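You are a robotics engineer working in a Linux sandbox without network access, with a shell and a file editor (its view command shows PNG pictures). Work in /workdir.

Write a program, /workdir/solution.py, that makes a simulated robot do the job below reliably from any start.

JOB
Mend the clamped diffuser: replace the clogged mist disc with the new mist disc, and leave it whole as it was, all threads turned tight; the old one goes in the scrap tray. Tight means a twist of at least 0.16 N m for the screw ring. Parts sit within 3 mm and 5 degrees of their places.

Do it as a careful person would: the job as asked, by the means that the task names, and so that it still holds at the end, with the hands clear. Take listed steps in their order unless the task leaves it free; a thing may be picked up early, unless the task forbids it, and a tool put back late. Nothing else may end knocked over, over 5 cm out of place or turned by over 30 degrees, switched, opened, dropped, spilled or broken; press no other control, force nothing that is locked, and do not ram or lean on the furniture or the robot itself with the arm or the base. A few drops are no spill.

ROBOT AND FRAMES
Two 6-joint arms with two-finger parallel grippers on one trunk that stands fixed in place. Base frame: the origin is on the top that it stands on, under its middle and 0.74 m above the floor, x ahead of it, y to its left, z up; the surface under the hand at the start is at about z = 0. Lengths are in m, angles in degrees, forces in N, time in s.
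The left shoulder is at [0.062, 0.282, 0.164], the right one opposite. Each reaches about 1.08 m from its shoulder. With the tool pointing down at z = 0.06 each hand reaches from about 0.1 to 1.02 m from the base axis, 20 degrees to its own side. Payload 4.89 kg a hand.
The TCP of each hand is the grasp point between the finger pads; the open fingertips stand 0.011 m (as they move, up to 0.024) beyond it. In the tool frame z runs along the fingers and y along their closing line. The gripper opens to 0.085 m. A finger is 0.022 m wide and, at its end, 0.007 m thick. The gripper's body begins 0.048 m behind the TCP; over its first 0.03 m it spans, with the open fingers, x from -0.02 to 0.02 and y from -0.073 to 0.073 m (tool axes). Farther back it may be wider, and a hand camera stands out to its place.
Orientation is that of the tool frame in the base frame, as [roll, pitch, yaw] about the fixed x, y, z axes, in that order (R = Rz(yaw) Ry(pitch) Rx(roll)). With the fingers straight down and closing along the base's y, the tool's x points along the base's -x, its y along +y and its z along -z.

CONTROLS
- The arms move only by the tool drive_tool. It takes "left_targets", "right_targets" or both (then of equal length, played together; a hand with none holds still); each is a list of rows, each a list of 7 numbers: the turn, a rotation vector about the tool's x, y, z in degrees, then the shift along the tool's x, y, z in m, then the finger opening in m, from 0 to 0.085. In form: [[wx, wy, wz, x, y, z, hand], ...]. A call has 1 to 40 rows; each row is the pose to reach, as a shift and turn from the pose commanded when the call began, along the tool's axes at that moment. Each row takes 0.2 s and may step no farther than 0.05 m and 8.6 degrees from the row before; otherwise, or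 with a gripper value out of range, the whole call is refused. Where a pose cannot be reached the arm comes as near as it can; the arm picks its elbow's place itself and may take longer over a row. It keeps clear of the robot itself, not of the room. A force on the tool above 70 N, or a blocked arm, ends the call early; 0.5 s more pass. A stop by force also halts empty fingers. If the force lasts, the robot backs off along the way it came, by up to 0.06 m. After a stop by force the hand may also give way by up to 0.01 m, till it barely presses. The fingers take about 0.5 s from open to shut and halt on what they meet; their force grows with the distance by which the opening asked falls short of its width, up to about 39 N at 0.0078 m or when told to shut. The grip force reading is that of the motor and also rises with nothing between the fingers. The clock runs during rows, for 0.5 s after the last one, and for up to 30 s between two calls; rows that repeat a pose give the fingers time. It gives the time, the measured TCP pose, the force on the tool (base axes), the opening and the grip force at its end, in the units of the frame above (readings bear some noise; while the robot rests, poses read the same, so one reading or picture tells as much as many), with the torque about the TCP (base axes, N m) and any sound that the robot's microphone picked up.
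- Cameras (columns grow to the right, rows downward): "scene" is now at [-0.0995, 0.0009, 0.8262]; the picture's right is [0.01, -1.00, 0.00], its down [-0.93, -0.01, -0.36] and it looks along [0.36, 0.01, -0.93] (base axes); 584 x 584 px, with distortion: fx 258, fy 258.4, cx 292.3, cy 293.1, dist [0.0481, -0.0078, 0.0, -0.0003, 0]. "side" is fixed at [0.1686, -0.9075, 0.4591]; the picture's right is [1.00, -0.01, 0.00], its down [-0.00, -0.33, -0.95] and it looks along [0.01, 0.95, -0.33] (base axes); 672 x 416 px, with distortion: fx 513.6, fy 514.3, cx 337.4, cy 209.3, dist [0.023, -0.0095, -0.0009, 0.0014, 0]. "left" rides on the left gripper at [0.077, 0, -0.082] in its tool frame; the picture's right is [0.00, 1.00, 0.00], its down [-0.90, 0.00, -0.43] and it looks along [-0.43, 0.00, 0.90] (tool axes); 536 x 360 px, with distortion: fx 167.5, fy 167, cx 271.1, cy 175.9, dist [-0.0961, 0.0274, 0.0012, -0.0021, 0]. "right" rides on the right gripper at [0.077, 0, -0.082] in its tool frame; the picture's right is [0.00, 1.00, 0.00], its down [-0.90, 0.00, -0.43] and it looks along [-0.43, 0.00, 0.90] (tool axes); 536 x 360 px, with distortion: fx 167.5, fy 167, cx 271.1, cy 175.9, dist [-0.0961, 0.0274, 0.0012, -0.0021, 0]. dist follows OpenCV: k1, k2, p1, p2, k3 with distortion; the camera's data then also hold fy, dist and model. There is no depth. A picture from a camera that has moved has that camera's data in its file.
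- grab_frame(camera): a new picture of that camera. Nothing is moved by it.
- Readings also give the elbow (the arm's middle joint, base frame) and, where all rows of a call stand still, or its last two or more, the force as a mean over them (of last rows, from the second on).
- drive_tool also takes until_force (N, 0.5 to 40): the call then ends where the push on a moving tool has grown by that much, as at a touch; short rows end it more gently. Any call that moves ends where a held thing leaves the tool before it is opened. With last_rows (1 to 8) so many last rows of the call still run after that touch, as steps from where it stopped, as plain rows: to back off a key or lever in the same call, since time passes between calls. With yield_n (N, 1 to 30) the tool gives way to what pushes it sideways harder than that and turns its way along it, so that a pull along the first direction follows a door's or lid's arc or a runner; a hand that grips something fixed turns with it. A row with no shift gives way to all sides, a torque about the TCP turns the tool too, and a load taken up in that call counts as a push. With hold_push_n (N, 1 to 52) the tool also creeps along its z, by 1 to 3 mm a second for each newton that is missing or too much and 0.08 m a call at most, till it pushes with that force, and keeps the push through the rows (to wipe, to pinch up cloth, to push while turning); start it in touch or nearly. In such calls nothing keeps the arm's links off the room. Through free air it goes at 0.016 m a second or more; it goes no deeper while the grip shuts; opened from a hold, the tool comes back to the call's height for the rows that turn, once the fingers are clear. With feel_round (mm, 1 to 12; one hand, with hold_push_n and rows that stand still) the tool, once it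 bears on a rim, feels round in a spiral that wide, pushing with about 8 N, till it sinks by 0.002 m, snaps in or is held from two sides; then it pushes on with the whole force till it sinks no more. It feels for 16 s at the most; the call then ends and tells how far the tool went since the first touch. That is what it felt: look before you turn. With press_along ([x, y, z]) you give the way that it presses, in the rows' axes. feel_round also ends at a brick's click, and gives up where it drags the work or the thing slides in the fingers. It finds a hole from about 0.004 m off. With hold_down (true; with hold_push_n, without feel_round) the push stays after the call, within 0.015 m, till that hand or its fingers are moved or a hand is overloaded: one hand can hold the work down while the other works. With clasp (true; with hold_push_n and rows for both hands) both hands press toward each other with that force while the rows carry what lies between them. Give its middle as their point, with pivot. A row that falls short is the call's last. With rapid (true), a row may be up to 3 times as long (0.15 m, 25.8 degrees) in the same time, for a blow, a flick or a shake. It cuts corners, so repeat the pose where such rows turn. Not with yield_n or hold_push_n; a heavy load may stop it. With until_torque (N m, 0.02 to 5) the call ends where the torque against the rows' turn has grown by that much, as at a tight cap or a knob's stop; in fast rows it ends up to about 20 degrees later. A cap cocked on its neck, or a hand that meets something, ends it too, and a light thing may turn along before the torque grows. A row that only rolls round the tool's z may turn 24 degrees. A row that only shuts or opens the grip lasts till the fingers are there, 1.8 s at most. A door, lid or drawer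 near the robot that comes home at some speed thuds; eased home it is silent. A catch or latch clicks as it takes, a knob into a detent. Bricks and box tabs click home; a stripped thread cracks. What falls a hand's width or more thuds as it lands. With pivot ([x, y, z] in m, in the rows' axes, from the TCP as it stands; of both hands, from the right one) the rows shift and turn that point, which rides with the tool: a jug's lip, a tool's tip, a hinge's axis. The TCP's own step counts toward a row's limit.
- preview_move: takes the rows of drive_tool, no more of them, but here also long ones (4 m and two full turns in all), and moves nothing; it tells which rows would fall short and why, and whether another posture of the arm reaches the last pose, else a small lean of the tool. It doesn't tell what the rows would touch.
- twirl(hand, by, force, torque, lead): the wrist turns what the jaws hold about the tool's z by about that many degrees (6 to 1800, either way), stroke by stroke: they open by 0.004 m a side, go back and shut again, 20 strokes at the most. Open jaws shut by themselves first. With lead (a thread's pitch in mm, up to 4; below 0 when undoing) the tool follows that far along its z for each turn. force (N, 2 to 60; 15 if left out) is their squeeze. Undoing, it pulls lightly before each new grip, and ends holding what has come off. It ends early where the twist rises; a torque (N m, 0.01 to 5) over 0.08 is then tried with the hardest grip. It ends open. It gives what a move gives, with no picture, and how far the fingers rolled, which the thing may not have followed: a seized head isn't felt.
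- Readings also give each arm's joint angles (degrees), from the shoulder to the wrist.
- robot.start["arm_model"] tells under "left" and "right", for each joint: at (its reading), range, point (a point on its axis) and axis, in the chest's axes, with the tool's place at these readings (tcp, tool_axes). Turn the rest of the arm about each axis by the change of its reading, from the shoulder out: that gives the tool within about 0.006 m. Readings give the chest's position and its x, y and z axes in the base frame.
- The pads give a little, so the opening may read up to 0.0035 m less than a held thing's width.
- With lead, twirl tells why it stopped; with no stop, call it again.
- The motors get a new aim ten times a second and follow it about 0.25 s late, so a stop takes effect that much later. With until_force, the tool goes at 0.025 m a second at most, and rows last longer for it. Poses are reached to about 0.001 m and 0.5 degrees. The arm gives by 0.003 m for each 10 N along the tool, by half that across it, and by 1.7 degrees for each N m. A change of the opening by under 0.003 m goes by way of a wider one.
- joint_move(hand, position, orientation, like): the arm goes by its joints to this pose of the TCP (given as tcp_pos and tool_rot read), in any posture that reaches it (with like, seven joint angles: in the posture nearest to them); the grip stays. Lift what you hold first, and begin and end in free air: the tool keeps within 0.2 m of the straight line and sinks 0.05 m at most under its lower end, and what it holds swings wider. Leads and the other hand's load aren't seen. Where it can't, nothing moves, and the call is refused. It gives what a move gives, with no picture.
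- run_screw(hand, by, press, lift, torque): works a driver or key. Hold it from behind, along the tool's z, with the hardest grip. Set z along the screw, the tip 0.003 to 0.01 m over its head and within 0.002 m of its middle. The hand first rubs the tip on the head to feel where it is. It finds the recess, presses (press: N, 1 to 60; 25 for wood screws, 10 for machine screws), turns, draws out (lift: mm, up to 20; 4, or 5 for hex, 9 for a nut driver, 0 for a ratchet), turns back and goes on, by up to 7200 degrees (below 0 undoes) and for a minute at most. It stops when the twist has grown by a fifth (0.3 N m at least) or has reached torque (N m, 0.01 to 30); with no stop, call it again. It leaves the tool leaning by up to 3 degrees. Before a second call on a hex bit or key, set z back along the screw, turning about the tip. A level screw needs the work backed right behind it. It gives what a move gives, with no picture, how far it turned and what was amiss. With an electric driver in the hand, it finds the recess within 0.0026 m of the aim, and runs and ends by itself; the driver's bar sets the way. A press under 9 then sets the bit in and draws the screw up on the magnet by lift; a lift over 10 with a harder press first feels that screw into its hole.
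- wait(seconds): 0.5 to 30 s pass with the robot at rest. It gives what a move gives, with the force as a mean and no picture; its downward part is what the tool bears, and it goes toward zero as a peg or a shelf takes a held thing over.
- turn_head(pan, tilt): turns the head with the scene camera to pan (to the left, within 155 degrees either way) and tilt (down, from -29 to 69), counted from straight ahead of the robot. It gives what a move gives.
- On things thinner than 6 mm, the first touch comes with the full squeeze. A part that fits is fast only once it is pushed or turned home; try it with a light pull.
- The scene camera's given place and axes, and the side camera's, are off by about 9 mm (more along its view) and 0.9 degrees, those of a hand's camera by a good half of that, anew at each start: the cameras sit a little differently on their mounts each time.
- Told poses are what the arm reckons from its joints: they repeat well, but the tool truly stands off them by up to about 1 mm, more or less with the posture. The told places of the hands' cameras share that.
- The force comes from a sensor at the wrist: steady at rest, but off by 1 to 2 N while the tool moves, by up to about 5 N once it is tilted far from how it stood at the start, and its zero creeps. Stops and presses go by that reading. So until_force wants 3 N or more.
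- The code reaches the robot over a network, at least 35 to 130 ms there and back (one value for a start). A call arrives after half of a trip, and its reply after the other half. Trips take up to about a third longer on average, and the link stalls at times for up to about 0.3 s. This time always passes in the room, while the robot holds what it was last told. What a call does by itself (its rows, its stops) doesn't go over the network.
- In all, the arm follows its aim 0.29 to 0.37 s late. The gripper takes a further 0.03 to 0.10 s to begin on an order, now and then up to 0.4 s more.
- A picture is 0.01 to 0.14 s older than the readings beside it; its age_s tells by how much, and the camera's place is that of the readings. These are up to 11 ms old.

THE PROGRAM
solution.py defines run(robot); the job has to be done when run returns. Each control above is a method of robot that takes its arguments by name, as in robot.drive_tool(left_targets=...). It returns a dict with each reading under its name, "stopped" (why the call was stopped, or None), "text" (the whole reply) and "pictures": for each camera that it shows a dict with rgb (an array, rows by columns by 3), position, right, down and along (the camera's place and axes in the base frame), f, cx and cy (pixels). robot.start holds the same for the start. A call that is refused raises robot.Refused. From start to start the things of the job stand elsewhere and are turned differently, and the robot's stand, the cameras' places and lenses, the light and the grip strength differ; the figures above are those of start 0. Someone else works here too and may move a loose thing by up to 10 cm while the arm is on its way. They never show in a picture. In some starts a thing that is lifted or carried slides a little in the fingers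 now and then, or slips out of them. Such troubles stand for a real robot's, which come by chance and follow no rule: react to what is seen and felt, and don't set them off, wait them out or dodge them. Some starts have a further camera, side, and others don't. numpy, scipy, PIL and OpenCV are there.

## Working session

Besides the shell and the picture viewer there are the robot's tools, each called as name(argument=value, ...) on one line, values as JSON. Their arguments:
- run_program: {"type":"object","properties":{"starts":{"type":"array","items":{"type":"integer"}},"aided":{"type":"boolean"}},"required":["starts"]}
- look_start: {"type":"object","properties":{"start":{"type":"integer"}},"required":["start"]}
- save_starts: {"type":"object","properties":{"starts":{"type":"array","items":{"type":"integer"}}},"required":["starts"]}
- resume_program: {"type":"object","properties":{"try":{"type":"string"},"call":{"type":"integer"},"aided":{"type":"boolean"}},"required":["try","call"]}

Start 0 reads:
clock: 0.0
left_tcp_pos: [0.5156, 0.2935, 0.4092]
left_tool_rot: [180.0, 0.1, -180.0]
left_ft_force: [0.0, 0.0, 0.0]
left_moment: [0.0, 0.0, 0.0]
left_opening: 0.0853
left_grip_force: 0.0
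left_joint angles: [-1.0, -4.6, 0.0, 85.2, 80.7, 90.0, -1.0]
left_elbow: [0.0262, 0.4121, 0.5879]
right_tcp_pos: [0.4646, -0.0978, 0.4035]
right_tool_rot: [180.0, 0.0, 179.9]
right_ft_force: [0.0, 0.0, 0.0]
right_moment: [0.0, 0.0, 0.0]
right_opening: 0.0853
right_grip_force: 0.1
right_joint angles: [23.5, 1.6, 0.0, 80.1, 81.7, 90.0, 23.6]
right_elbow: [0.0678, -0.4091, 0.5889]
chest position: [-0.0, 0.0001, 0.164]
chest axes: [[1.0, -0.0002, 0.0], [0.0002, 1.0, 0.0], [0.0, 0.0, 1.0]]
head pan, tilt: [0.8, 68.8]
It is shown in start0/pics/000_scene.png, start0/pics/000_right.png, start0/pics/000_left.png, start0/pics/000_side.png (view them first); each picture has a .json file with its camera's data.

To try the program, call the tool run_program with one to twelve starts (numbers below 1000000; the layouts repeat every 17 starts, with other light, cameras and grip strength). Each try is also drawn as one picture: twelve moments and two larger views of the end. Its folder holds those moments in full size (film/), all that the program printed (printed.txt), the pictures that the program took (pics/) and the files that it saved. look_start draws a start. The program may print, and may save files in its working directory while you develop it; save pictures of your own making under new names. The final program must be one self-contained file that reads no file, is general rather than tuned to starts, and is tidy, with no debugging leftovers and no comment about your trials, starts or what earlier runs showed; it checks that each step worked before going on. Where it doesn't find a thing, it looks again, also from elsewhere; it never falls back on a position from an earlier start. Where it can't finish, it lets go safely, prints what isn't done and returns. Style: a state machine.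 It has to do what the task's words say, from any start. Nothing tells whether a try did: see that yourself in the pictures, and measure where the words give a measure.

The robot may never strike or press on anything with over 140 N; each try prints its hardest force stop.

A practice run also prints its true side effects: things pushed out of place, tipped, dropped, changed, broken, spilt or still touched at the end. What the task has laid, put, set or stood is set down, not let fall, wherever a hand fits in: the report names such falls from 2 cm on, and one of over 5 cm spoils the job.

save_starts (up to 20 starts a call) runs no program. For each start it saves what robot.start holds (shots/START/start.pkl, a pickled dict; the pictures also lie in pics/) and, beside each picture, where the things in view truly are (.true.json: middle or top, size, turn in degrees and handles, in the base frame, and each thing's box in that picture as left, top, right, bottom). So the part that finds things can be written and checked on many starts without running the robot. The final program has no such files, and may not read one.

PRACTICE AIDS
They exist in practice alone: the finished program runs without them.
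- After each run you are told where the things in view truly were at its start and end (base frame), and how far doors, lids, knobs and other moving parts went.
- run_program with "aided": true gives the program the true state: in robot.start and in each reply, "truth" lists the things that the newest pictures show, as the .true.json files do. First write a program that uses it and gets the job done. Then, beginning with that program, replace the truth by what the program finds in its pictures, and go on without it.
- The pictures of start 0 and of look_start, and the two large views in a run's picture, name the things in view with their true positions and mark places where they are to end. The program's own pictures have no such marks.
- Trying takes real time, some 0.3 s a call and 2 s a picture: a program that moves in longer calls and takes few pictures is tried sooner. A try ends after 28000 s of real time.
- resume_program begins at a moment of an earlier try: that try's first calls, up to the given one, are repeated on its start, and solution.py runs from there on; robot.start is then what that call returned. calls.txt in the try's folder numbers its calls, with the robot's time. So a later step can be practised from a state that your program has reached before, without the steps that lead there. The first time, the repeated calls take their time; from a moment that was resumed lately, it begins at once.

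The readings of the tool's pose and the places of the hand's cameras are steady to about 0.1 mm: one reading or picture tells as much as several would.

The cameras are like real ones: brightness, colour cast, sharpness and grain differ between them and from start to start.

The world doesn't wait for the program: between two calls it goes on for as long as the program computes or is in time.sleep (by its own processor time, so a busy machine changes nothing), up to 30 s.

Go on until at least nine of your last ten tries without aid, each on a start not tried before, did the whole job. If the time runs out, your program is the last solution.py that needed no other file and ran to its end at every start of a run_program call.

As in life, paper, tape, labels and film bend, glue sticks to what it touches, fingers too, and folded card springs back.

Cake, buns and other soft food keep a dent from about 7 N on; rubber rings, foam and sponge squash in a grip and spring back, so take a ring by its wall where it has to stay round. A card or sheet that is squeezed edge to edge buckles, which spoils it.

```bash
cd /workdir; ls -laR . | head -50; nproc; free -g; python3 -c "import cv2, numpy, scipy; print(cv2.__version__, numpy.__version__, scipy.__version__)"; for f in start0/pics/*.json; do echo $f; cat $f; echo; done
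```

```text
.:
total 16
drwxr-xr-x  4 agent agent 4096 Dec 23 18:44 .
drwxr-xr-x 22 root  root  4096 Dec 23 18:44 ..
drwxr-xr-x  2 agent agent 4096 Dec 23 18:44 pics
drwxr-xr-x  3 agent agent 4096 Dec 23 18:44 start0

./pics:
total 8
drwxr-xr-x 2 agent agent 4096 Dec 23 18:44 .
drwxr-xr-x 4 agent agent 4096 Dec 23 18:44 ..

./start0:
total 12
drwxr-xr-x 3 agent agent 4096 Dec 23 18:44 .
drwxr-xr-x 4 agent agent 4096 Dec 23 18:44 ..
drwxr-xr-x 2 agent agent 4096 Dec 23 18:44 pics

./start0/pics:
total 1216
drwxr-xr-x 2 agent agent   4096 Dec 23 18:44 .
drwxr-xr-x 3 agent agent   4096 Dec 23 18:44 ..
-rw-r--r-- 1 agent agent    270 Jan  1  1970 000_left.json
-rw-r--r-- 1 agent agent 242430 Jan  1  1970 000_left.png
-rw-r--r-- 1 agent agent    276 Jan  1  1970 000_right.json
-rw-r--r-- 1 agent agent 269696 Jan  1  1970 000_right.png
-rw-r--r-- 1 agent agent    274 Jan  1  1970 000_scene.json
-rw-r--r-- 1 agent agent 366173 Jan  1  1970 000_scene.png
-rw-r--r-- 1 agent agent    274 Jan  1  1970 000_side.json
-rw-r--r-- 1 agent agent 335192 Jan  1  1970 000_side.png
2
               total        used        free      shared  buff/cache   available
Mem:               3           0           3           0           0           3
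Swap:              0           0           0
4.12.0 2.3.5 1.16.1
start0/pics/000_left.json
{"position": [0.4388, 0.2936, 0.4902], "right": [0.0004, 1.0, -0.001], "down": [0.9017, 0.0, 0.4324], "along": [0.4324, -0.001, -0.9017], "f": 167.5, "cx": 271.1, "cy": 175.9, "fy": 167.0, "dist": [-0.0961, 0.0274, 0.0012, -0.0021, 0], "model": "radial", "age_s": 0.022}
start0/pics/000_right.json
{"position": [0.3874, -0.0986, 0.4855], "right": [0.0014, 1.0, -0.0008], "down": [0.9022, -0.001, 0.4313], "along": [0.4313, -0.0013, -0.9022], "f": 167.5, "cx": 271.1, "cy": 175.9, "fy": 167.0, "dist": [-0.0961, 0.0274, 0.0012, -0.0021, 0], "model": "radial", "age_s": 0.025}
start0/pics/000_scene.json
{"position": [-0.0995, 0.0009, 0.8262], "right": [0.0145, -0.9999, 0.0], "down": [-0.9319, -0.0135, -0.3624], "along": [0.3623, 0.0053, -0.932], "f": 258.0, "cx": 292.3, "cy": 293.1, "fy": 258.4, "dist": [0.0481, -0.0078, 0.0, -0.0003, 0], "model": "radial", "age_s": 0.052}
start0/pics/000_side.json
{"position": [0.1686, -0.9075, 0.4591], "right": [1.0, -0.0086, 0.0], "down": [-0.0028, -0.3255, -0.9456], "along": [0.0081, 0.9455, -0.3255], "f": 513.6, "cx": 337.4, "cy": 209.3, "fy": 514.3, "dist": [0.023, -0.0095, -0.0009, 0.0014, 0], "model": "radial", "age_s": 0.043}
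```

View /workdir/start0/pics/000_scene.png

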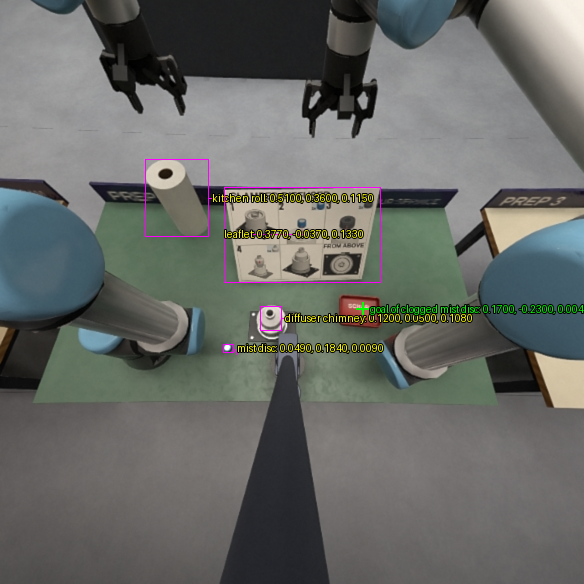

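View /workdir/start0/pics/000_right.png

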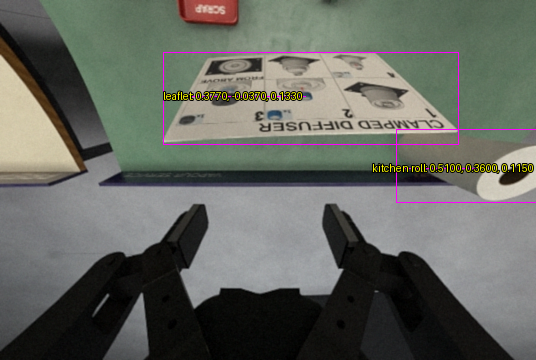

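View /workdir/start0/pics/000_left.png

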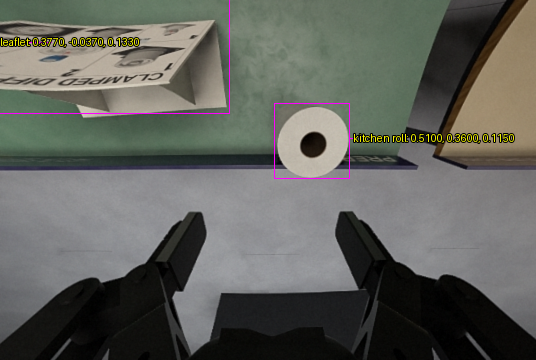

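View /workdir/start0/pics/000_side.png

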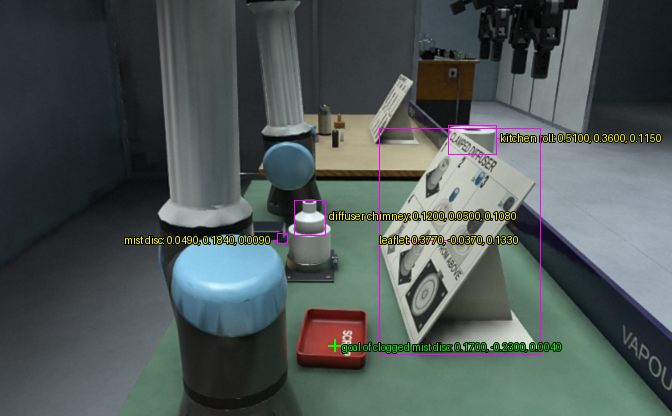

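save_starts(starts=[0,1,2,3,4,5,6,7,8,9,10,11,12,13,14,15,16])

```text
shots/0: start.pkl, pics/000_scene.true.json, pics/000_right.true.json, pics/000_left.true.json, pics/000_side.true.json
shots/1: start.pkl, pics/000_scene.true.json, pics/000_right.true.json, pics/000_left.true.json, pics/000_side.true.json
shots/2: start.pkl, pics/000_scene.true.json, pics/000_right.true.json, pics/000_left.true.json, pics/000_side.true.json
shots/3: start.pkl, pics/000_scene.true.json, pics/000_right.true.json, pics/000_left.true.json, pics/000_side.true.json
shots/4: start.pkl, pics/000_scene.true.json, pics/000_right.true.json, pics/000_left.true.json, pics/000_side.true.json
shots/5: start.pkl, pics/000_scene.true.json, pics/000_right.true.json, pics/000_left.true.json, pics/000_side.true.json
shots/6: start.pkl, pics/000_scene.true.json, pics/000_right.true.json, pics/000_left.true.json, pics/000_side.true.json
shots/7: start.pkl, pics/000_scene.true.json, pics/000_right.true.json, pics/000_left.true.json, pics/000_side.true.json
shots/8: start.pkl, pics/000_scene.true.json, pics/000_right.true.json, pics/000_left.true.json, pics/000_side.true.json
shots/9: start.pkl, pics/000_scene.true.json, pics/000_right.true.json, pics/000_left.true.json, pics/000_side.true.json
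shots/10: start.pkl, pics/000_scene.true.json, pics/000_right.true.json, pics/000_left.true.json, pics/000_side.true.json
shots/11: start.pkl, pics/000_scene.true.json, pics/000_right.true.json, pics/000_left.true.json, pics/000_side.true.json
shots/12: start.pkl, pics/000_scene.true.json, pics/000_right.true.json, pics/000_left.true.json, pics/000_side.true.json
shots/13: start.pkl, pics/000_scene.true.json, pics/000_right.true.json, pics/000_left.true.json, pics/000_side.true.json
shots/14: start.pkl, pics/000_scene.true.json, pics/000_right.true.json, pics/000_left.true.json, pics/000_side.true.json
shots/15: start.pkl, pics/000_scene.true.json, pics/000_right.true.json, pics/000_left.true.json, pics/000_side.true.json
shots/16: start.pkl, pics/000_scene.true.json, pics/000_right.true.json, pics/000_left.true.json, pics/000_side.true.json
```

```bash
cd /workdir; ls -R shots/0; cat shots/0/pics/*.true.json; python3 -c "
import pickle
s=pickle.load(open('shots/0/start.pkl','rb'))
for k,v in s.items():
    if k=='pictures':
        for c,p in v.items(): print(c,{a:(b if a!='rgb' else b.shape) for a,b in p.items()})
    else: print(k,':',v)
"
```

```text
shots/0:
pics
start.pkl

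shots/0/pics:
000_left.json
000_left.png
000_left.true.json
000_right.json
000_right.png
000_right.true.json
000_scene.json
000_scene.png
000_scene.true.json
000_side.json
000_side.png
000_side.true.json
{"time_s": 0.0, "things": [{"name": "mist disc", "centre": [0.049, 0.184, 0.009], "size": [0.024, 0.024, 0.018], "yaw": -109.0, "tilt": 0, "foot_top_z": [0.0, 0.018]}, {"name": "diffuser chimney", "centre": [0.12, 0.05, 0.108], "size": [0.06, 0.06, 0.064], "yaw": -90.0, "tilt": 0, "foot_top_z": [0.076, 0.14]}, {"name": "scrap tray", "top": [0.17, -0.23, 0.004], "size": [0.124, 0.094], "yaw": -94.0}, {"name": "kitchen roll", "centre": [0.51, 0.36, 0.115], "size": [0.112, 0.112, 0.23], "yaw": -50.0, "tilt": 0, "foot_top_z": [0.0, 0.23], "box": [274, 103, 349, 178]}, {"name": "leaflet", "centre": [0.377, -0.037, 0.133], "size": [0.42, 0.193, 0.265], "yaw": -88.0, "tilt": 0, "foot_top_z": [0.0, 0.265], "box": [-127, -25, 229, 113]}]}{"time_s": 0.0, "things": [{"name": "mist disc", "centre": [0.049, 0.184, 0.009], "size": [0.024, 0.024, 0.018], "yaw": -109.0, "tilt": 0, "foot_top_z": [0.0, 0.018]}, {"name": "diffuser chimney", "centre": [0.12, 0.05, 0.108], "size": [0.06, 0.06, 0.064], "yaw": -90.0, "tilt": 0, "foot_top_z": [0.076, 0.14]}, {"name": "scrap tray", "top": [0.17, -0.23, 0.004], "size": [0.124, 0.094], "yaw": -94.0}, {"name": "kitchen roll", "centre": [0.51, 0.36, 0.115], "size": [0.112, 0.112, 0.23], "yaw": -50.0, "tilt": 0, "foot_top_z": [0.0, 0.23], "box": [396, 129, 568, 202]}, {"name": "leaflet", "centre": [0.377, -0.037, 0.133], "size": [0.42, 0.193, 0.265], "yaw": -88.0, "tilt": 0, "foot_top_z": [0.0, 0.265], "box": [163, 52, 458, 144]}]}{"time_s": 0.0, "things": [{"name": "mist disc", "centre": [0.049, 0.184, 0.009], "size": [0.024, 0.024, 0.018], "yaw": -109.0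, "tilt": 0, "foot_top_z": [0.0, 0.018], "box": [223, 344, 233, 352]}, {"name": "diffuser chimney", "centre": [0.12, 0.05, 0.108], "size": [0.06, 0.06, 0.064], "yaw": -90.0, "tilt": 0, "foot_top_z": [0.076, 0.14], "box": [260, 306, 281, 330]}, {"name": "scrap tray", "top": [0.17, -0.23, 0.004], "size": [0.124, 0.094], "yaw": -94.0}, {"name": "kitchen roll", "centre": [0.51, 0.36, 0.115], "size": [0.112, 0.112, 0.23], "yaw": -50.0, "tilt": 0, "foot_top_z": [0.0, 0.23], "box": [145, 159, 208, 236]}, {"name": "leaflet", "centre": [0.377, -0.037, 0.133], "size": [0.42, 0.193, 0.265], "yaw": -88.0, "tilt": 0, "foot_top_z": [0.0, 0.265], "box": [224, 187, 380, 282]}]}{"time_s": 0.0, "things": [{"name": "mist disc", "centre": [0.049, 0.184, 0.009], "size": [0.024, 0.024, 0.018], "yaw": -109.0, "tilt": 0, "foot_top_z": [0.0, 0.018], "box": [277, 233, 287, 243]}, {"name": "diffuser chimney", "centre": [0.12, 0.05, 0.108], "size": [0.06, 0.06, 0.064], "yaw": -90.0, "tilt": 0, "foot_top_z": [0.076, 0.14], "box": [294, 200, 325, 235]}, {"name": "scrap tray", "top": [0.17, -0.23, 0.004], "size": [0.124, 0.094], "yaw": -94.0}, {"name": "kitchen roll", "centre": [0.51, 0.36, 0.115], "size": [0.112, 0.112, 0.23], "yaw": -50.0, "tilt": 0, "foot_top_z": [0.0, 0.23], "box": [448, 125, 496, 154]}, {"name": "leaflet", "centre": [0.377, -0.037, 0.133], "size": [0.42, 0.193, 0.265], "yaw": -88.0, "tilt": 0, "foot_top_z": [0.0, 0.265], "box": [379, 128, 540, 354]}]}stopped : None
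text : clock: 0.0
left_tcp_pos: [0.5156, 0.2935, 0.4092]
left_tool_rot: [180.0, 0.1, -180.0]
left_ft_force: [0.0, 0.0, 0.0]
left_moment: [0.0, 0.0, 0.0]
left_opening: 0.0853
left_grip_force: 0.0
left_joint angles: [-1.0, -4.6, 0.0, 85.2, 80.7, 90.0, -1.0]
left_elbow: [0.0262, 0.4121, 0.5879]
right_tcp_pos: [0.4646, -0.0978, 0.4035]
right_tool_rot: [180.0, 0.0, 179.9]
right_ft_force: [0.0, 0.0, 0.0]
right_moment: [0.0, 0.0, 0.0]
right_opening: 0.0853
right_grip_force: 0.1
right_joint angles: [23.5, 1.6, 0.0, 80.1, 81.7, 90.0, 23.6]
right_elbow: [0.0678, -0.4091, 0.5889]
chest position: [-0.0, 0.0001, 0.164]
chest axes: [[1.0, -0.0002, 0.0], [0.0002, 1.0, 0.0], [0.0, 0.0, 1.0]]
head pan, tilt: [0.8, 68.8]
clock : 0.0
left_tcp_pos : [0.5156, 0.2935, 0.4092]
left_tool_rot : [180.0, 0.1, -180.0]
left_ft_force : [0.0, 0.0, 0.0]
left_moment : [0.0, 0.0, 0.0]
left_opening : 0.0853
left_grip_force : 0.0
left_joint angles : [-1.0, -4.6, 0.0, 85.2, 80.7, 90.0, -1.0]
left_elbow : [0.0262, 0.4121, 0.5879]
right_tcp_pos : [0.4646, -0.0978, 0.4035]
right_tool_rot : [180.0, 0.0, 179.9]
right_ft_force : [0.0, 0.0, 0.0]
right_moment : [0.0, 0.0, 0.0]
right_opening : 0.0853
right_grip_force : 0.1
right_joint angles : [23.5, 1.6, 0.0, 80.1, 81.7, 90.0, 23.6]
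right_elbow : [0.0678, -0.4091, 0.5889]
chest position : [-0.0, 0.0001, 0.164]
chest axes : [[1.0, -0.0002, 0.0], [0.0002, 1.0, 0.0], [0.0, 0.0, 1.0]]
head pan, tilt : [0.8, 68.8]
scene {'position': array([-0.0995,  0.0009,  0.8262]), 'right': array([ 0.0145, -0.9999,  0.    ]), 'down': array([-0.9319, -0.0135, -0.3624]), 'along': array([ 0.3623,  0.0053, -0.932 ]), 'f': 258.0, 'cx': 292.3, 'cy': 293.1, 'fy': 258.4, 'dist': array([ 0.0481, -0.0078,  0.    , -0.0003,  0.    ]), 'model': 'radial', 'age_s': 0.052, 'rgb': (584, 584, 3)}
right {'position': array([ 0.3874, -0.0986,  0.4855]), 'right': array([ 1.4e-03,  1.0e+00, -8.0e-04]), 'down': array([ 0.9022, -0.001 ,  0.4313]), 'along': array([ 0.4313, -0.0013, -0.9022]), 'f': 167.5, 'cx': 271.1, 'cy': 175.9, 'fy': 167.0, 'dist': array([-0.0961,  0.0274,  0.0012, -0.0021,  0.    ]), 'model': 'radial', 'age_s': 0.025, 'rgb': (360, 536, 3)}
left {'position': array([0.4388, 0.2936, 0.4902]), 'right': array([ 4.e-04,  1.e+00, -1.e-03]), 'down': array([0.9017, 0.    , 0.4324]), 'along': array([ 0.4324, -0.001 , -0.9017]), 'f': 167.5, 'cx': 271.1, 'cy': 175.9, 'fy': 167.0, 'dist': array([-0.0961,  0.0274,  0.0012, -0.0021,  0.    ]), 'model': 'radial', 'age_s': 0.022, 'rgb': (360, 536, 3)}
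side {'position': array([ 0.1686, -0.9075,  0.4591]), 'right': array([ 1.    , -0.0086,  0.    ]), 'down': array([-0.0028, -0.3255, -0.9456]), 'along': array([ 0.0081,  0.9455, -0.3255]), 'f': 513.6, 'cx': 337.4, 'cy': 209.3, 'fy': 514.3, 'dist': array([ 0.023 , -0.0095, -0.0009,  0.0014,  0.    ]), 'model': 'radial', 'age_s': 0.043, 'rgb': (416, 672, 3)}
arm_model : {'left': {'at': [-1.0, -4.56, 0.0, 85.25, 80.74, 89.98, -1.0], 'range': [[-170.0, 170.0], [-95.0, 112.0], [0.0, 0.0], [2.0, 164.0], [-66.0, 273.0], [-170.0, 170.0], [-175.0, 175.0]], 'point': [[0.06, 0.42, 0.0], [0.0624, 0.282, 0.0], [0.0624, 0.282, 0.0], [0.0263, 0.4124, 0.4237], [0.4131, 0.4192, 0.4871], [0.4153, 0.2922, 0.4871], [0.5154, 0.2939, 0.3872]], 'axis': [[0.0, 0.0, -1.0], [-0.0174, 0.9998, 0.0], [0.0, 0.0, 0.0], [-0.0174, 0.9998, 0.0], [0.0174, -0.9998, 0.0], [0.9998, 0.0174, 0.0009], [-0.0009, 0.0004, 1.0]], 'slides': [False, False, False, False, False, False, False], 'tcp': [0.5155, 0.2938, 0.2452], 'tool_axes': [[-1.0, 0.0, -0.0009], [0.0, 1.0, -0.0004], [0.0009, -0.0004, -1.0]]}, 'right': {'at': [23.52, 1.61, 0.0, 80.06, 81.65, 89.98, 23.57], 'range': [[-170.0, 170.0], [-95.0, 112.0], [0.0, 0.0], [2.0, 164.0], [-66.0, 273.0], [-170.0, 170.0], [-175.0, 175.0]], 'point': [[0.06, -0.42, 0.0], [0.0049, -0.2935, 0.0], [0.0049, -0.2935, 0.0], [0.0681, -0.4088, 0.4249], [0.4238, -0.254, 0.4816], [0.3731, -0.1376, 0.4816], [0.4648, -0.0977, 0.3816]], 'axis': [[0.0, 0.0, 1.0], [-0.3991, 0.9169, 0.0], [0.0, 0.0, 0.0], [-0.3991, 0.9169, 0.0], [0.3991, -0.9169, 0.0], [-0.9169, -0.3991, 0.0004], [-0.0004, 0.0001, -1.0]], 'slides': [False, False, False, False, False, False, False], 'tcp': [0.4647, -0.0977, 0.2396], 'tool_axes': [[-1.0, 0.0008, 0.0004], [0.0008, 1.0, 0.0001], [-0.0004, 0.0001, -1.0]]}}
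```

```bash
cd /workdir; python3 -c "
import pickle,json,glob
for i in range(17):
    s=pickle.load(open(f'shots/{i}/start.pkl','rb'))
    print('---',i, list(s['pictures']), s['left_tcp_pos'], s['right_tcp_pos'], s['chest position'] if 'chest position' in s else '', s['pictures']['scene']['position'], s['pictures']['scene']['rgb'].shape, s['pictures']['left']['rgb'].shape, s['pictures']['left']['f'])
    seen={}
    for f in glob.glob(f'shots/{i}/pics/*.true.json'):
        t=json.load(open(f))
        for o in (t if isinstance(t,list) else t.get('things',t)):
            if isinstance(o,dict):
                seen[o['name']]={k:v for k,v in o.items() if k not in ('box','name')}
    for k,v in seen.items(): print('   ',k,v)
"
```

```text
--- 0 ['scene', 'right', 'left', 'side'] [0.5156, 0.2935, 0.4092] [0.4646, -0.0978, 0.4035] [-0.0, 0.0001, 0.164] [-0.0995  0.0009  0.8262] (584, 584, 3) (360, 536, 3) 167.5
    mist disc {'centre': [0.049, 0.184, 0.009], 'size': [0.024, 0.024, 0.018], 'yaw': -109.0, 'tilt': 0, 'foot_top_z': [0.0, 0.018]}
    diffuser chimney {'centre': [0.12, 0.05, 0.108], 'size': [0.06, 0.06, 0.064], 'yaw': -90.0, 'tilt': 0, 'foot_top_z': [0.076, 0.14]}
    scrap tray {'top': [0.17, -0.23, 0.004], 'size': [0.124, 0.094], 'yaw': -94.0}
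    kitchen roll {'centre': [0.51, 0.36, 0.115], 'size': [0.112, 0.112, 0.23], 'yaw': -50.0, 'tilt': 0, 'foot_top_z': [0.0, 0.23]}
    leaflet {'centre': [0.377, -0.037, 0.133], 'size': [0.42, 0.193, 0.265], 'yaw': -88.0, 'tilt': 0, 'foot_top_z': [0.0, 0.265]}
--- 1 ['scene', 'right', 'left', 'side'] [0.4554, 0.3839, 0.3739] [0.5405, -0.1507, 0.366] [0.0001, -0.0001, 0.1639] [-0.1401  0.3676  1.358 ] (584, 584, 3) (360, 536, 3) 167.5
    mist disc {'centre': [0.211, 0.233, 0.009], 'size': [0.024, 0.024, 0.018], 'yaw': 60.0, 'tilt': 0, 'foot_top_z': [0.0, 0.018]}
    screw ring {'centre': [0.12, 0.05, 0.09], 'size': [0.046, 0.046, 0.022], 'yaw': -90.0, 'tilt': 0, 'foot_top_z': [0.079, 0.101]}
    diffuser chimney {'centre': [0.12, 0.05, 0.108], 'size': [0.06, 0.06, 0.064], 'yaw': -90.0, 'tilt': 0, 'foot_top_z': [0.076, 0.14]}
    scrap tray {'top': [0.17, -0.23, 0.004], 'size': [0.124, 0.094], 'yaw': -94.0}
    kitchen roll {'centre': [0.51, 0.36, 0.115], 'size': [0.112, 0.112, 0.23], 'yaw': -50.0, 'tilt': 0, 'foot_top_z': [0.0, 0.23]}
    leaflet {'centre': [0.428, 0.007, 0.133], 'size': [0.42, 0.193, 0.265], 'yaw': -105.0, 'tilt': 0, 'foot_top_z': [0.0, 0.265]}
--- 2 ['scene', 'right', 'left', 'side'] [0.4102, 0.4532, 0.4066] [0.5606, 0.0089, 0.3345] [-0.0001, 0.0002, 0.164] [0.1683 0.0397 1.0957] (584, 584, 3) (360, 536, 3) 167.5
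    mist disc {'centre': [0.03, 0.195, 0.009], 'size': [0.024, 0.024, 0.018], 'yaw': -145.0, 'tilt': 0, 'foot_top_z': [0.0, 0.018]}
    screw ring {'centre': [0.12, 0.15, 0.09], 'size': [0.046, 0.046, 0.022], 'yaw': -90.0, 'tilt': 0, 'foot_top_z': [0.079, 0.101]}
    diffuser chimney {'centre': [0.12, 0.15, 0.108], 'size': [0.06, 0.06, 0.064], 'yaw': -90.0, 'tilt': 0, 'foot_top_z': [0.076, 0.14]}
    clogged mist disc {'centre': [0.12, 0.15, 0.089], 'size': [0.024, 0.024, 0.018], 'yaw': -90.0, 'tilt': 0, 'foot_top_z': [0.08, 0.098]}
    scrap tray {'top': [0.17, -0.13, 0.004], 'size': [0.124, 0.094], 'yaw': -94.0}
    kitchen roll {'centre': [0.51, 0.46, 0.115], 'size': [0.112, 0.112, 0.23], 'yaw': -50.0, 'tilt': 0, 'foot_top_z': [0.0, 0.23]}
    leaflet {'centre': [0.402, 0.09, 0.133], 'size': [0.42, 0.193, 0.265], 'yaw': -101.0, 'tilt': 0, 'foot_top_z': [0.0, 0.265]}
--- 3 ['scene', 'right', 'left', 'side'] [0.4148, 0.5184, 0.3191] [0.3832, 0.0652, 0.3319] [0.0001, 0.0, 0.1641] [-0.2314  0.0877  1.0808] (584, 584, 3) (360, 536, 3) 167.5
    mist disc {'centre': [0.063, 0.298, 0.009], 'size': [0.024, 0.024, 0.018], 'yaw': -77.0, 'tilt': 0, 'foot_top_z': [0.0, 0.018]}
    screw ring {'centre': [0.07, 0.1, 0.09], 'size': [0.046, 0.046, 0.022], 'yaw': -90.0, 'tilt': 0, 'foot_top_z': [0.079, 0.101]}
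    diffuser chimney {'centre': [0.07, 0.1, 0.108], 'size': [0.06, 0.06, 0.064], 'yaw': -90.0, 'tilt': 0, 'foot_top_z': [0.076, 0.14]}
    clogged mist disc {'centre': [0.07, 0.1, 0.089], 'size': [0.024, 0.024, 0.018], 'yaw': -90.0, 'tilt': 0, 'foot_top_z': [0.08, 0.098]}
    scrap tray {'top': [0.12, -0.18, 0.004], 'size': [0.124, 0.094], 'yaw': -94.0}
    kitchen roll {'centre': [0.46, 0.41, 0.115], 'size': [0.112, 0.112, 0.23], 'yaw': -50.0, 'tilt': 0, 'foot_top_z': [0.0, 0.23]}
    leaflet {'centre': [0.339, 0.022, 0.133], 'size': [0.42, 0.193, 0.265], 'yaw': -105.0, 'tilt': 0, 'foot_top_z': [0.0, 0.265]}
--- 4 ['scene', 'right', 'left', 'side'] [0.3809, -0.0767, 0.403] [0.4106, -0.5662, 0.3918] [0.0001, -0.0001, 0.164] [ 0.193  -0.1158  1.1546] (584, 584, 3) (360, 536, 3) 167.5
    mist disc {'centre': [0.264, -0.387, 0.009], 'size': [0.024, 0.024, 0.018], 'yaw': 28.0, 'tilt': 0, 'foot_top_z': [0.0, 0.018]}
    screw ring {'centre': [0.08, -0.15, 0.09], 'size': [0.046, 0.046, 0.022], 'yaw': 90.0, 'tilt': 0, 'foot_top_z': [0.079, 0.101]}
    diffuser chimney {'centre': [0.08, -0.15, 0.108], 'size': [0.06, 0.06, 0.064], 'yaw': 90.0, 'tilt': 0, 'foot_top_z': [0.076, 0.14]}
    clogged mist disc {'centre': [0.08, -0.15, 0.089], 'size': [0.024, 0.024, 0.018], 'yaw': 90.0, 'tilt': 0, 'foot_top_z': [0.08, 0.098]}
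    scrap tray {'top': [0.03, 0.13, 0.004], 'size': [0.124, 0.094], 'yaw': 86.0}
--- 5 ['scene', 'right', 'left', 'side'] [0.5425, 0.5715, 0.3392] [0.5134, -0.2818, 0.3385] [0.0001, 0.0001, 0.1642] [-0.0626 -0.0277  1.5438] (584, 584, 3) (360, 536, 3) 167.5
    screw ring {'centre': [0.07, 0.15, 0.09], 'size': [0.046, 0.046, 0.022], 'yaw': -90.0, 'tilt': 0, 'foot_top_z': [0.079, 0.101]}
    diffuser chimney {'centre': [0.07, 0.15, 0.108], 'size': [0.06, 0.06, 0.064], 'yaw': -90.0, 'tilt': 0, 'foot_top_z': [0.076, 0.14]}
    clogged mist disc {'centre': [0.07, 0.15, 0.089], 'size': [0.024, 0.024, 0.018], 'yaw': -90.0, 'tilt': 0, 'foot_top_z': [0.08, 0.098]}
    scrap tray {'top': [0.12, -0.13, 0.004], 'size': [0.124, 0.094], 'yaw': -94.0}
    kitchen roll {'centre': [0.46, 0.46, 0.115], 'size': [0.112, 0.112, 0.23], 'yaw': -50.0, 'tilt': 0, 'foot_top_z': [0.0, 0.23]}
--- 6 ['scene', 'right', 'left', 'side'] [0.4757, 0.3882, 0.3278] [0.5555, -0.0723, 0.3811] [-0.0001, 0.0001, 0.164] [0.0414 0.0239 1.0827] (584, 584, 3) (360, 536, 3) 167.5
    mist disc {'centre': [0.221, 0.249, 0.009], 'size': [0.024, 0.024, 0.018], 'yaw': -121.0, 'tilt': 0, 'foot_top_z': [0.0, 0.018]}
    screw ring {'centre': [0.12, 0.05, 0.09], 'size': [0.046, 0.046, 0.022], 'yaw': -90.0, 'tilt': 0, 'foot_top_z': [0.079, 0.101]}
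    diffuser chimney {'centre': [0.12, 0.05, 0.108], 'size': [0.06, 0.06, 0.064], 'yaw': -90.0, 'tilt': 0, 'foot_top_z': [0.076, 0.14]}
    clogged mist disc {'centre': [0.12, 0.05, 0.089], 'size': [0.024, 0.024, 0.018], 'yaw': -90.0, 'tilt': 0, 'foot_top_z': [0.08, 0.098]}
    scrap tray {'top': [0.17, -0.23, 0.004], 'size': [0.124, 0.094], 'yaw': -94.0}
    kitchen roll {'centre': [0.51, 0.36, 0.115], 'size': [0.112, 0.112, 0.23], 'yaw': -50.0, 'tilt': 0, 'foot_top_z': [0.0, 0.23]}
    leaflet {'centre': [0.387, -0.033, 0.133], 'size': [0.42, 0.193, 0.265], 'yaw': -80.0, 'tilt': 0, 'foot_top_z': [0.0, 0.265]}
--- 7 ['scene', 'right', 'left', 'side'] [0.5279, 0.5958, 0.359] [0.3883, 0.0062, 0.3601] [0.0002, 0.0002, 0.164] [-0.1039  0.0032  0.8233] (584, 584, 3) (360, 536, 3) 167.5
    mist disc {'centre': [0.181, 0.289, 0.009], 'size': [0.024, 0.024, 0.018], 'yaw': 125.0, 'tilt': 0, 'foot_top_z': [0.0, 0.018]}
    diffuser chimney {'centre': [0.12, 0.15, 0.108], 'size': [0.06, 0.06, 0.064], 'yaw': -90.0, 'tilt': 0, 'foot_top_z': [0.076, 0.14]}
    scrap tray {'centre': [0.17, -0.13, 0.013], 'size': [0.13, 0.1, 0.025], 'yaw': -94.0, 'tilt': 0, 'foot_top_z': [0.0, 0.025]}
    kitchen roll {'centre': [0.51, 0.46, 0.115], 'size': [0.112, 0.112, 0.23], 'yaw': -50.0, 'tilt': 0, 'foot_top_z': [0.0, 0.23]}
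    leaflet {'centre': [0.385, 0.023, 0.133], 'size': [0.42, 0.193, 0.265], 'yaw': -94.0, 'tilt': 0, 'foot_top_z': [0.0, 0.265]}
--- 8 ['scene', 'right', 'left', 'side'] [0.4898, 0.2736, 0.3331] [0.6076, -0.2071, 0.3158] [0.0001, -0.0001, 0.1642] [-0.0987 -0.0121  0.8276] (584, 584, 3) (360, 536, 3) 167.5
    mist disc {'centre': [0.108, 0.187, 0.009], 'size': [0.024, 0.024, 0.018], 'yaw': 56.0, 'tilt': 0, 'foot_top_z': [0.0, 0.018]}
    diffuser chimney {'centre': [0.12, 0.05, 0.108], 'size': [0.06, 0.06, 0.064], 'yaw': -90.0, 'tilt': 0, 'foot_top_z': [0.076, 0.14]}
    scrap tray {'top': [0.17, -0.23, 0.004], 'size': [0.124, 0.094], 'yaw': -94.0}
    kitchen roll {'centre': [0.51, 0.36, 0.115], 'size': [0.112, 0.112, 0.23], 'yaw': -50.0, 'tilt': 0, 'foot_top_z': [0.0, 0.23]}
    leaflet {'centre': [0.413, 0.041, 0.133], 'size': [0.42, 0.193, 0.265], 'yaw': -85.0, 'tilt': 0, 'foot_top_z': [0.0, 0.265]}
--- 9 ['scene', 'right', 'left', 'side'] [0.3884, -0.0097, 0.3815] [0.43, -0.5063, 0.4057] [-0.0, 0.0001, 0.164] [ 0.3604 -0.1309  1.1237] (584, 584, 3) (360, 536, 3) 167.5
    mist disc {'centre': [0.219, -0.151, 0.009], 'size': [0.024, 0.024, 0.018], 'yaw': 22.0, 'tilt': 0, 'foot_top_z': [0.0, 0.018]}
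    screw ring {'centre': [0.13, -0.1, 0.09], 'size': [0.046, 0.046, 0.022], 'yaw': 90.0, 'tilt': 0, 'foot_top_z': [0.079, 0.101]}
    diffuser chimney {'centre': [0.13, -0.1, 0.108], 'size': [0.06, 0.06, 0.064], 'yaw': 90.0, 'tilt': 0, 'foot_top_z': [0.076, 0.14]}
    clogged mist disc {'centre': [0.13, -0.1, 0.089], 'size': [0.024, 0.024, 0.018], 'yaw': 90.0, 'tilt': 0, 'foot_top_z': [0.08, 0.098]}
    scrap tray {'top': [0.08, 0.18, 0.004], 'size': [0.124, 0.094], 'yaw': 86.0}
--- 10 ['scene', 'right', 'left', 'side'] [0.4346, 0.5992, 0.4062] [0.3893, 0.0084, 0.3647] [-0.0, -0.0001, 0.1642] [-0.2387  0.1393  1.1405] (584, 584, 3) (360, 536, 3) 167.5
    mist disc {'centre': [0.076, 0.237, 0.009], 'size': [0.024, 0.024, 0.018], 'yaw': -123.0, 'tilt': 0, 'foot_top_z': [0.0, 0.018]}
    screw ring {'centre': [0.07, 0.1, 0.09], 'size': [0.046, 0.046, 0.022], 'yaw': -90.0, 'tilt': 0, 'foot_top_z': [0.079, 0.101]}
    diffuser chimney {'centre': [0.07, 0.1, 0.108], 'size': [0.06, 0.06, 0.064], 'yaw': -90.0, 'tilt': 0, 'foot_top_z': [0.076, 0.14]}
    scrap tray {'top': [0.12, -0.18, 0.004], 'size': [0.124, 0.094], 'yaw': -94.0}
    leaflet {'centre': [0.409, 0.035, 0.133], 'size': [0.42, 0.193, 0.265], 'yaw': -90.0, 'tilt': 0, 'foot_top_z': [0.0, 0.265]}
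    kitchen roll {'centre': [0.46, 0.41, 0.115], 'size': [0.112, 0.112, 0.23], 'yaw': -50.0, 'tilt': 0, 'foot_top_z': [0.0, 0.23]}
--- 11 ['scene', 'right', 'left', 'side'] [0.5059, 0.6102, 0.3545] [0.3835, 0.0633, 0.4001] [0.0001, 0.0002, 0.164] [-0.1459  0.0859  1.1154] (584, 584, 3) (360, 536, 3) 167.5
    mist disc {'centre': [0.207, 0.1, 0.009], 'size': [0.024, 0.024, 0.018], 'yaw': -37.0, 'tilt': 0, 'foot_top_z': [0.0, 0.018]}
    screw ring {'centre': [0.12, 0.15, 0.09], 'size': [0.046, 0.046, 0.022], 'yaw': -90.0, 'tilt': 0, 'foot_top_z': [0.079, 0.101]}
    diffuser chimney {'centre': [0.12, 0.15, 0.108], 'size': [0.06, 0.06, 0.064], 'yaw': -90.0, 'tilt': 0, 'foot_top_z': [0.076, 0.14]}
    clogged mist disc {'centre': [0.12, 0.15, 0.089], 'size': [0.024, 0.024, 0.018], 'yaw': -90.0, 'tilt': 0, 'foot_top_z': [0.08, 0.098]}
    scrap tray {'top': [0.17, -0.13, 0.004], 'size': [0.124, 0.094], 'yaw': -94.0}
    kitchen roll {'centre': [0.51, 0.46, 0.115], 'size': [0.112, 0.112, 0.23], 'yaw': -50.0, 'tilt': 0, 'foot_top_z': [0.0, 0.23]}
    leaflet {'centre': [0.422, 0.102, 0.133], 'size': [0.42, 0.193, 0.265], 'yaw': -106.0, 'tilt': 0, 'foot_top_z': [0.0, 0.265]}
--- 12 ['scene', 'right', 'left', 'side'] [0.4137, 0.5452, 0.3226] [0.4733, 0.0402, 0.3916] [0.0001, 0.0, 0.164] [0.3923 0.0047 1.0995] (584, 584, 3) (360, 536, 3) 167.5
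    mist disc {'centre': [0.171, 0.174, 0.009], 'size': [0.024, 0.024, 0.018], 'yaw': 77.0, 'tilt': 0, 'foot_top_z': [0.0, 0.018]}
    screw ring {'centre': [0.07, 0.1, 0.09], 'size': [0.046, 0.046, 0.022], 'yaw': -90.0, 'tilt': 0, 'foot_top_z': [0.079, 0.101]}
    diffuser chimney {'centre': [0.07, 0.1, 0.108], 'size': [0.06, 0.06, 0.064], 'yaw': -90.0, 'tilt': 0, 'foot_top_z': [0.076, 0.14]}
    clogged mist disc {'centre': [0.07, 0.1, 0.089], 'size': [0.024, 0.024, 0.018], 'yaw': -90.0, 'tilt': 0, 'foot_top_z': [0.08, 0.098]}
    scrap tray {'top': [0.12, -0.18, 0.004], 'size': [0.124, 0.094], 'yaw': -94.0}
    kitchen roll {'centre': [0.46, 0.41, 0.115], 'size': [0.112, 0.112, 0.23], 'yaw': -50.0, 'tilt': 0, 'foot_top_z': [0.0, 0.23]}
    leaflet {'centre': [0.369, -0.016, 0.133], 'size': [0.42, 0.193, 0.265], 'yaw': -85.0, 'tilt': 0, 'foot_top_z': [0.0, 0.265]}
--- 13 ['scene', 'right', 'left', 'side'] [0.4485, 0.3368, 0.3816] [0.5612, -0.0051, 0.3162] [-0.0001, -0.0001, 0.1642] [-0.0933  0.0021  0.8309] (584, 584, 3) (360, 536, 3) 167.5
    mist disc {'centre': [0.063, 0.273, 0.009], 'size': [0.024, 0.024, 0.018], 'yaw': -20.0, 'tilt': 0, 'foot_top_z': [0.0, 0.018]}
    diffuser chimney {'centre': [0.12, 0.05, 0.108], 'size': [0.06, 0.06, 0.064], 'yaw': -90.0, 'tilt': 0, 'foot_top_z': [0.076, 0.14]}
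    scrap tray {'top': [0.17, -0.23, 0.004], 'size': [0.124, 0.094], 'yaw': -94.0}
    kitchen roll {'centre': [0.51, 0.36, 0.115], 'size': [0.112, 0.112, 0.23], 'yaw': -50.0, 'tilt': 0, 'foot_top_z': [0.0, 0.23]}
    leaflet {'centre': [0.393, -0.024, 0.133], 'size': [0.42, 0.193, 0.265], 'yaw': -84.0, 'tilt': 0, 'foot_top_z': [0.0, 0.265]}
--- 14 ['scene', 'right', 'left', 'side'] [0.535, 0.2923, 0.3736] [0.5432, -0.1408, 0.3552] [0.0002, -0.0001, 0.1641] [-0.0741  0.1026  1.4375] (584, 584, 3) (360, 536, 3) 167.5
    mist disc {'centre': [0.154, 0.218, 0.009], 'size': [0.024, 0.024, 0.018], 'yaw': -180.0, 'tilt': 0, 'foot_top_z': [0.0, 0.018]}
    screw ring {'centre': [0.12, 0.05, 0.09], 'size': [0.046, 0.046, 0.022], 'yaw': -90.0, 'tilt': 0, 'foot_top_z': [0.079, 0.101]}
    diffuser chimney {'centre': [0.12, 0.05, 0.108], 'size': [0.06, 0.06, 0.064], 'yaw': -90.0, 'tilt': 0, 'foot_top_z': [0.076, 0.14]}
    clogged mist disc {'centre': [0.12, 0.05, 0.089], 'size': [0.024, 0.024, 0.018], 'yaw': -90.0, 'tilt': 0, 'foot_top_z': [0.08, 0.098]}
    scrap tray {'top': [0.17, -0.23, 0.004], 'size': [0.124, 0.094], 'yaw': -94.0}
    kitchen roll {'centre': [0.51, 0.36, 0.115], 'size': [0.112, 0.112, 0.23], 'yaw': -50.0, 'tilt': 0, 'foot_top_z': [0.0, 0.23]}
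    leaflet {'centre': [0.394, 0.027, 0.133], 'size': [0.42, 0.193, 0.265], 'yaw': -91.0, 'tilt': 0, 'foot_top_z': [0.0, 0.265]}
--- 15 ['scene', 'right', 'left', 'side'] [0.4464, 0.3406, 0.4037] [0.4688, -0.0748, 0.4192] [-0.0, 0.0001, 0.1639] [ 0.1602 -0.1747  1.4825] (584, 584, 3) (360, 536, 3) 167.5
    mist disc {'centre': [0.01, 0.231, 0.009], 'size': [0.024, 0.024, 0.018], 'yaw': -70.0, 'tilt': 0, 'foot_top_z': [0.0, 0.018]}
    screw ring {'centre': [0.12, 0.05, 0.09], 'size': [0.046, 0.046, 0.022], 'yaw': -90.0, 'tilt': 0, 'foot_top_z': [0.079, 0.101]}
    diffuser chimney {'centre': [0.12, 0.05, 0.108], 'size': [0.06, 0.06, 0.064], 'yaw': -90.0, 'tilt': 0, 'foot_top_z': [0.076, 0.14]}
    clogged mist disc {'centre': [0.12, 0.05, 0.089], 'size': [0.024, 0.024, 0.018], 'yaw': -90.0, 'tilt': 0, 'foot_top_z': [0.08, 0.098]}
    scrap tray {'top': [0.17, -0.23, 0.004], 'size': [0.124, 0.094], 'yaw': -94.0}
    kitchen roll {'centre': [0.51, 0.36, 0.115], 'size': [0.112, 0.112, 0.23], 'yaw': -50.0, 'tilt': 0, 'foot_top_z': [0.0, 0.23]}
    leaflet {'centre': [0.427, -0.046, 0.133], 'size': [0.42, 0.193, 0.265], 'yaw': -106.0, 'tilt': 0, 'foot_top_z': [0.0, 0.265]}
--- 16 ['scene', 'right', 'left', 'side'] [0.5239, 0.4093, 0.3344] [0.5805, -0.1728, 0.3429] [0.0001, 0.0001, 0.164] [0.0698 0.189  1.1095] (584, 584, 3) (360, 536, 3) 167.5
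    mist disc {'centre': [0.243, 0.233, 0.009], 'size': [0.024, 0.024, 0.018], 'yaw': -71.0, 'tilt': 0, 'foot_top_z': [0.0, 0.018]}
    screw ring {'centre': [0.12, 0.05, 0.09], 'size': [0.046, 0.046, 0.022], 'yaw': -90.0, 'tilt': 0, 'foot_top_z': [0.079, 0.101]}
    diffuser chimney {'centre': [0.12, 0.05, 0.108], 'size': [0.06, 0.06, 0.064], 'yaw': -90.0, 'tilt': 0, 'foot_top_z': [0.076, 0.14]}
    clogged mist disc {'centre': [0.12, 0.05, 0.089], 'size': [0.024, 0.024, 0.018], 'yaw': -90.0, 'tilt': 0, 'foot_top_z': [0.08, 0.098]}
    scrap tray {'top': [0.17, -0.23, 0.004], 'size': [0.124, 0.094], 'yaw': -94.0}
    kitchen roll {'centre': [0.51, 0.36, 0.115], 'size': [0.112, 0.112, 0.23], 'yaw': -50.0, 'tilt': 0, 'foot_top_z': [0.0, 0.23]}
    leaflet {'centre': [0.466, -0.058, 0.133], 'size': [0.42, 0.193, 0.265], 'yaw': -89.0, 'tilt': 0, 'foot_top_z': [0.0, 0.265]}
```

```bash
cd /workdir; mkdir -p work; python3 -c "
import pickle,cv2,numpy as np
ims=[]
for i in range(17):
    s=pickle.load(open(f'shots/{i}/start.pkl','rb'))
    im=s['pictures']['scene']['rgb'][:,:,::-1].copy()
    cv2.putText(im,str(i),(10,30),0,1,(0,0,255),2)
    ims.append(im)
    print(i,s['head pan, tilt'],s['pictures']['scene']['along'],s['pictures']['scene']['f'],s['pictures']['side']['position'], s['left_joint angles'], s['right_joint angles'])
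ims.append(ims[0]*0)
for k in range(3):
    g=np.vstack([np.hstack(ims[k*6+r*3:k*6+r*3+3]) for r in range(2)])
    cv2.imwrite(f'work/scenes{k}.png',g)
"
```

```text
0 [0.8, 68.8] [ 0.3623  0.0053 -0.932 ] 258.0 [ 0.1686 -0.9075  0.4591] [-1.0, -4.6, 0.0, 85.2, 80.7, 90.0, -1.0] [23.5, 1.6, 0.0, 80.1, 81.7, 90.0, 23.6]Traceback (most recent call last):
  File "<string>", line 9, in <module>
    print(i,s['head pan, tilt'],s['pictures']['scene']['along'],s['pictures']['scene']['f'],s['pictures']['side']['position'], s['left_joint angles'], s['right_joint angles'])
            ~^^^^^^^^^^^^^^^^^^
KeyError: 'head pan, tilt'
```

View /workdir/work/scenes0.png

```text
The path /workdir/work/scenes0.png does not exist. Please provide a valid path.
```

View /workdir/work/scenes1.png

```text
The path /workdir/work/scenes1.png does not exist. Please provide a valid path.
```

View /workdir/work/scenes2.png

```text
The path /workdir/work/scenes2.png does not exist. Please provide a valid path.
```

```bash
cd /workdir; mkdir -p work; python3 -c "
import pickle,cv2,numpy as np
ims=[]
for i in range(17):
    s=pickle.load(open(f'shots/{i}/start.pkl','rb'))
    im=s['pictures']['scene']['rgb'][:,:,::-1].copy()
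    cv2.putText(im,str(i),(10,30),0,1,(0,0,255),2)
    ims.append(im)
    print(i,s.get('head pan, tilt'),s['pictures']['scene']['along'],s['pictures']['scene']['f'],s['pictures']['side']['position'], s['left_joint angles'], s['right_joint angles'], s['arm_model']['left']['point'][0])
ims.append(ims[0]*0)
for k in range(3):
    g=np.vstack([np.hstack(ims[k*6+r*3:k*6+r*3+3]) for r in range(2)])
    cv2.imwrite(f'work/scenes{k}.png',g)
"
```

```text
0 [0.8, 68.8] [ 0.3623  0.0053 -0.932 ] 258.0 [ 0.1686 -0.9075  0.4591] [-1.0, -4.6, 0.0, 85.2, 80.7, 90.0, -1.0] [23.5, 1.6, 0.0, 80.1, 81.7, 90.0, 23.6] [0.06, 0.42, 0.0]
1 None [ 0.2676 -0.3413 -0.9011] 772.6 [-0.5164 -0.403   0.452 ] [-14.5, -15.8, 0.0, 99.4, 83.6, 89.9, -14.5] [15.2, 5.8, 0.0, 81.1, 86.9, 90.0, 15.2] [0.06, 0.42, 0.0]
2 None [-0.1483  0.0832 -0.9854] 688.8 [-0.4658 -0.4982  1.0641] [-27.8, -21.6, 0.0, 98.4, 76.9, 90.0, -27.9] [28.9, 21.3, 0.0, 66.3, 87.5, 90.0, 28.9] [0.06, 0.42, 0.0]
3 None [ 0.402   0.057  -0.9139] 664.1 [-0.6552 -0.3219  0.4607] [-36.8, -20.6, 0.0, 110.7, 90.2, 90.0, -36.8] [43.0, 10.2, 0.0, 81.0, 91.2, 90.0, 43.0] [0.06, 0.42, 0.0]
4 None [ 0.037  -0.0116 -0.9992] 719.2 [0.7647 0.9153 0.6117] [44.0, 12.1, 0.0, 68.2, 80.4, 90.0, 44.1] [-43.3, -18.0, 0.0, 98.4, 80.5, 90.0, -43.3] [0.06, 0.42, 0.0]
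5 None [ 0.2341  0.0648 -0.97  ] 715.8 [-0.3762 -0.6381  0.5202] [-32.8, -0.6, 0.0, 91.7, 91.2, 90.0, -32.8] [0.5, -5.0, 0.0, 96.0, 90.9, 90.0, 0.5] [0.06, 0.42, 0.0]
6 None [ 0.213   0.0272 -0.9767] 529.6 [-0.7912  0.7179  0.446 ] [-14.1, -13.0, 0.0, 104.1, 90.9, 90.5, -14.0] [22.3, 13.9, 0.0, 69.3, 83.0, 90.1, 22.3] [0.06, 0.42, 0.0]
7 [3.2, 71.6] [ 0.315   0.0177 -0.9489] 245.6 [ 0.5122 -0.6823  0.4733] [-36.2, -1.4, 0.0, 89.6, 88.2, 90.0, -36.2] [37.9, 4.0, 0.0, 83.9, 87.8, 89.9, 37.8] [0.06, 0.42, 0.0]
8 [-11.3, 67.5] [ 0.3752 -0.0747 -0.9239] 218.9 [0.6548 1.0969 0.5135] [1.6, -7.9, 0.0, 99.3, 91.5, 90.0, 1.6] [8.1, 11.0, 0.0, 82.4, 93.4, 90.0, 8.1] [0.06, 0.42, 0.0]
9 None [-0.1391  0.1254 -0.9823] 709.8 [0.7846 0.5493 0.396 ] [38.3, 4.5, 0.0, 80.2, 84.8, 90.0, 38.3] [-33.8, -17.7, 0.0, 96.1, 78.6, 90.1, -33.9] [0.06, 0.42, 0.0]
10 None [ 0.4061  0.0439 -0.9128] 565.2 [ 0.7642 -0.4705  0.6179] [-44.4, -12.6, 0.0, 92.4, 79.8, 90.0, -44.4] [38.1, 4.3, 0.0, 83.0, 87.3, 90.0, 38.2] [0.06, 0.42, 0.0]
11 None [ 0.4051  0.1031 -0.9084] 604.3 [-0.5517 -0.2906  0.5793] [-39.2, -3.6, 0.0, 92.3, 88.8, 90.0, -39.2] [42.9, 10.7, 0.0, 70.5, 81.2, 89.9, 42.9] [0.06, 0.42, 0.0]
12 None [-0.3806 -0.0169 -0.9246] 772.6 [-1.0831  1.1921  0.6722] [-40.5, -19.5, 0.0, 109.5, 90.0, 90.0, -40.4] [35.6, 15.9, 0.0, 65.1, 81.0, 90.0, 35.6] [0.06, 0.42, 0.0]
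13 [1.8, 64.6] [ 0.4293  0.0133 -0.9031] 234.2 [ 0.6046 -0.7367  0.3715] [-7.7, -15.7, 0.0, 98.3, 82.6, 90.0, -7.7] [27.7, 19.9, 0.0, 70.9, 90.8, 90.0, 27.7] [0.06, 0.42, 0.0]
14 None [ 0.2423 -0.0581 -0.9685] 751.8 [-0.2617  0.6037  0.7015] [-0.8, -2.4, 0.0, 88.4, 86.0, 90.0, -0.8] [16.1, 6.7, 0.0, 81.7, 88.4, 90.0, 16.1] [0.06, 0.42, 0.0]
15 None [-0.0389  0.1612 -0.9861] 772.6 [-0.4978 -0.3311  0.8173] [-8.3, -15.6, 0.0, 95.0, 79.3, 90.0, -8.3] [25.7, 4.5, 0.0, 74.8, 79.2, 90.0, 25.7] [0.06, 0.42, 0.0]
16 None [ 0.1289 -0.283  -0.9504] 643.4 [-0.3249 -0.5102  0.6768] [-15.4, -6.4, 0.0, 97.9, 91.5, 90.1, -15.3] [11.9, 9.3, 0.0, 80.5, 89.8, 90.0, 12.0] [0.06, 0.42, 0.0]
```

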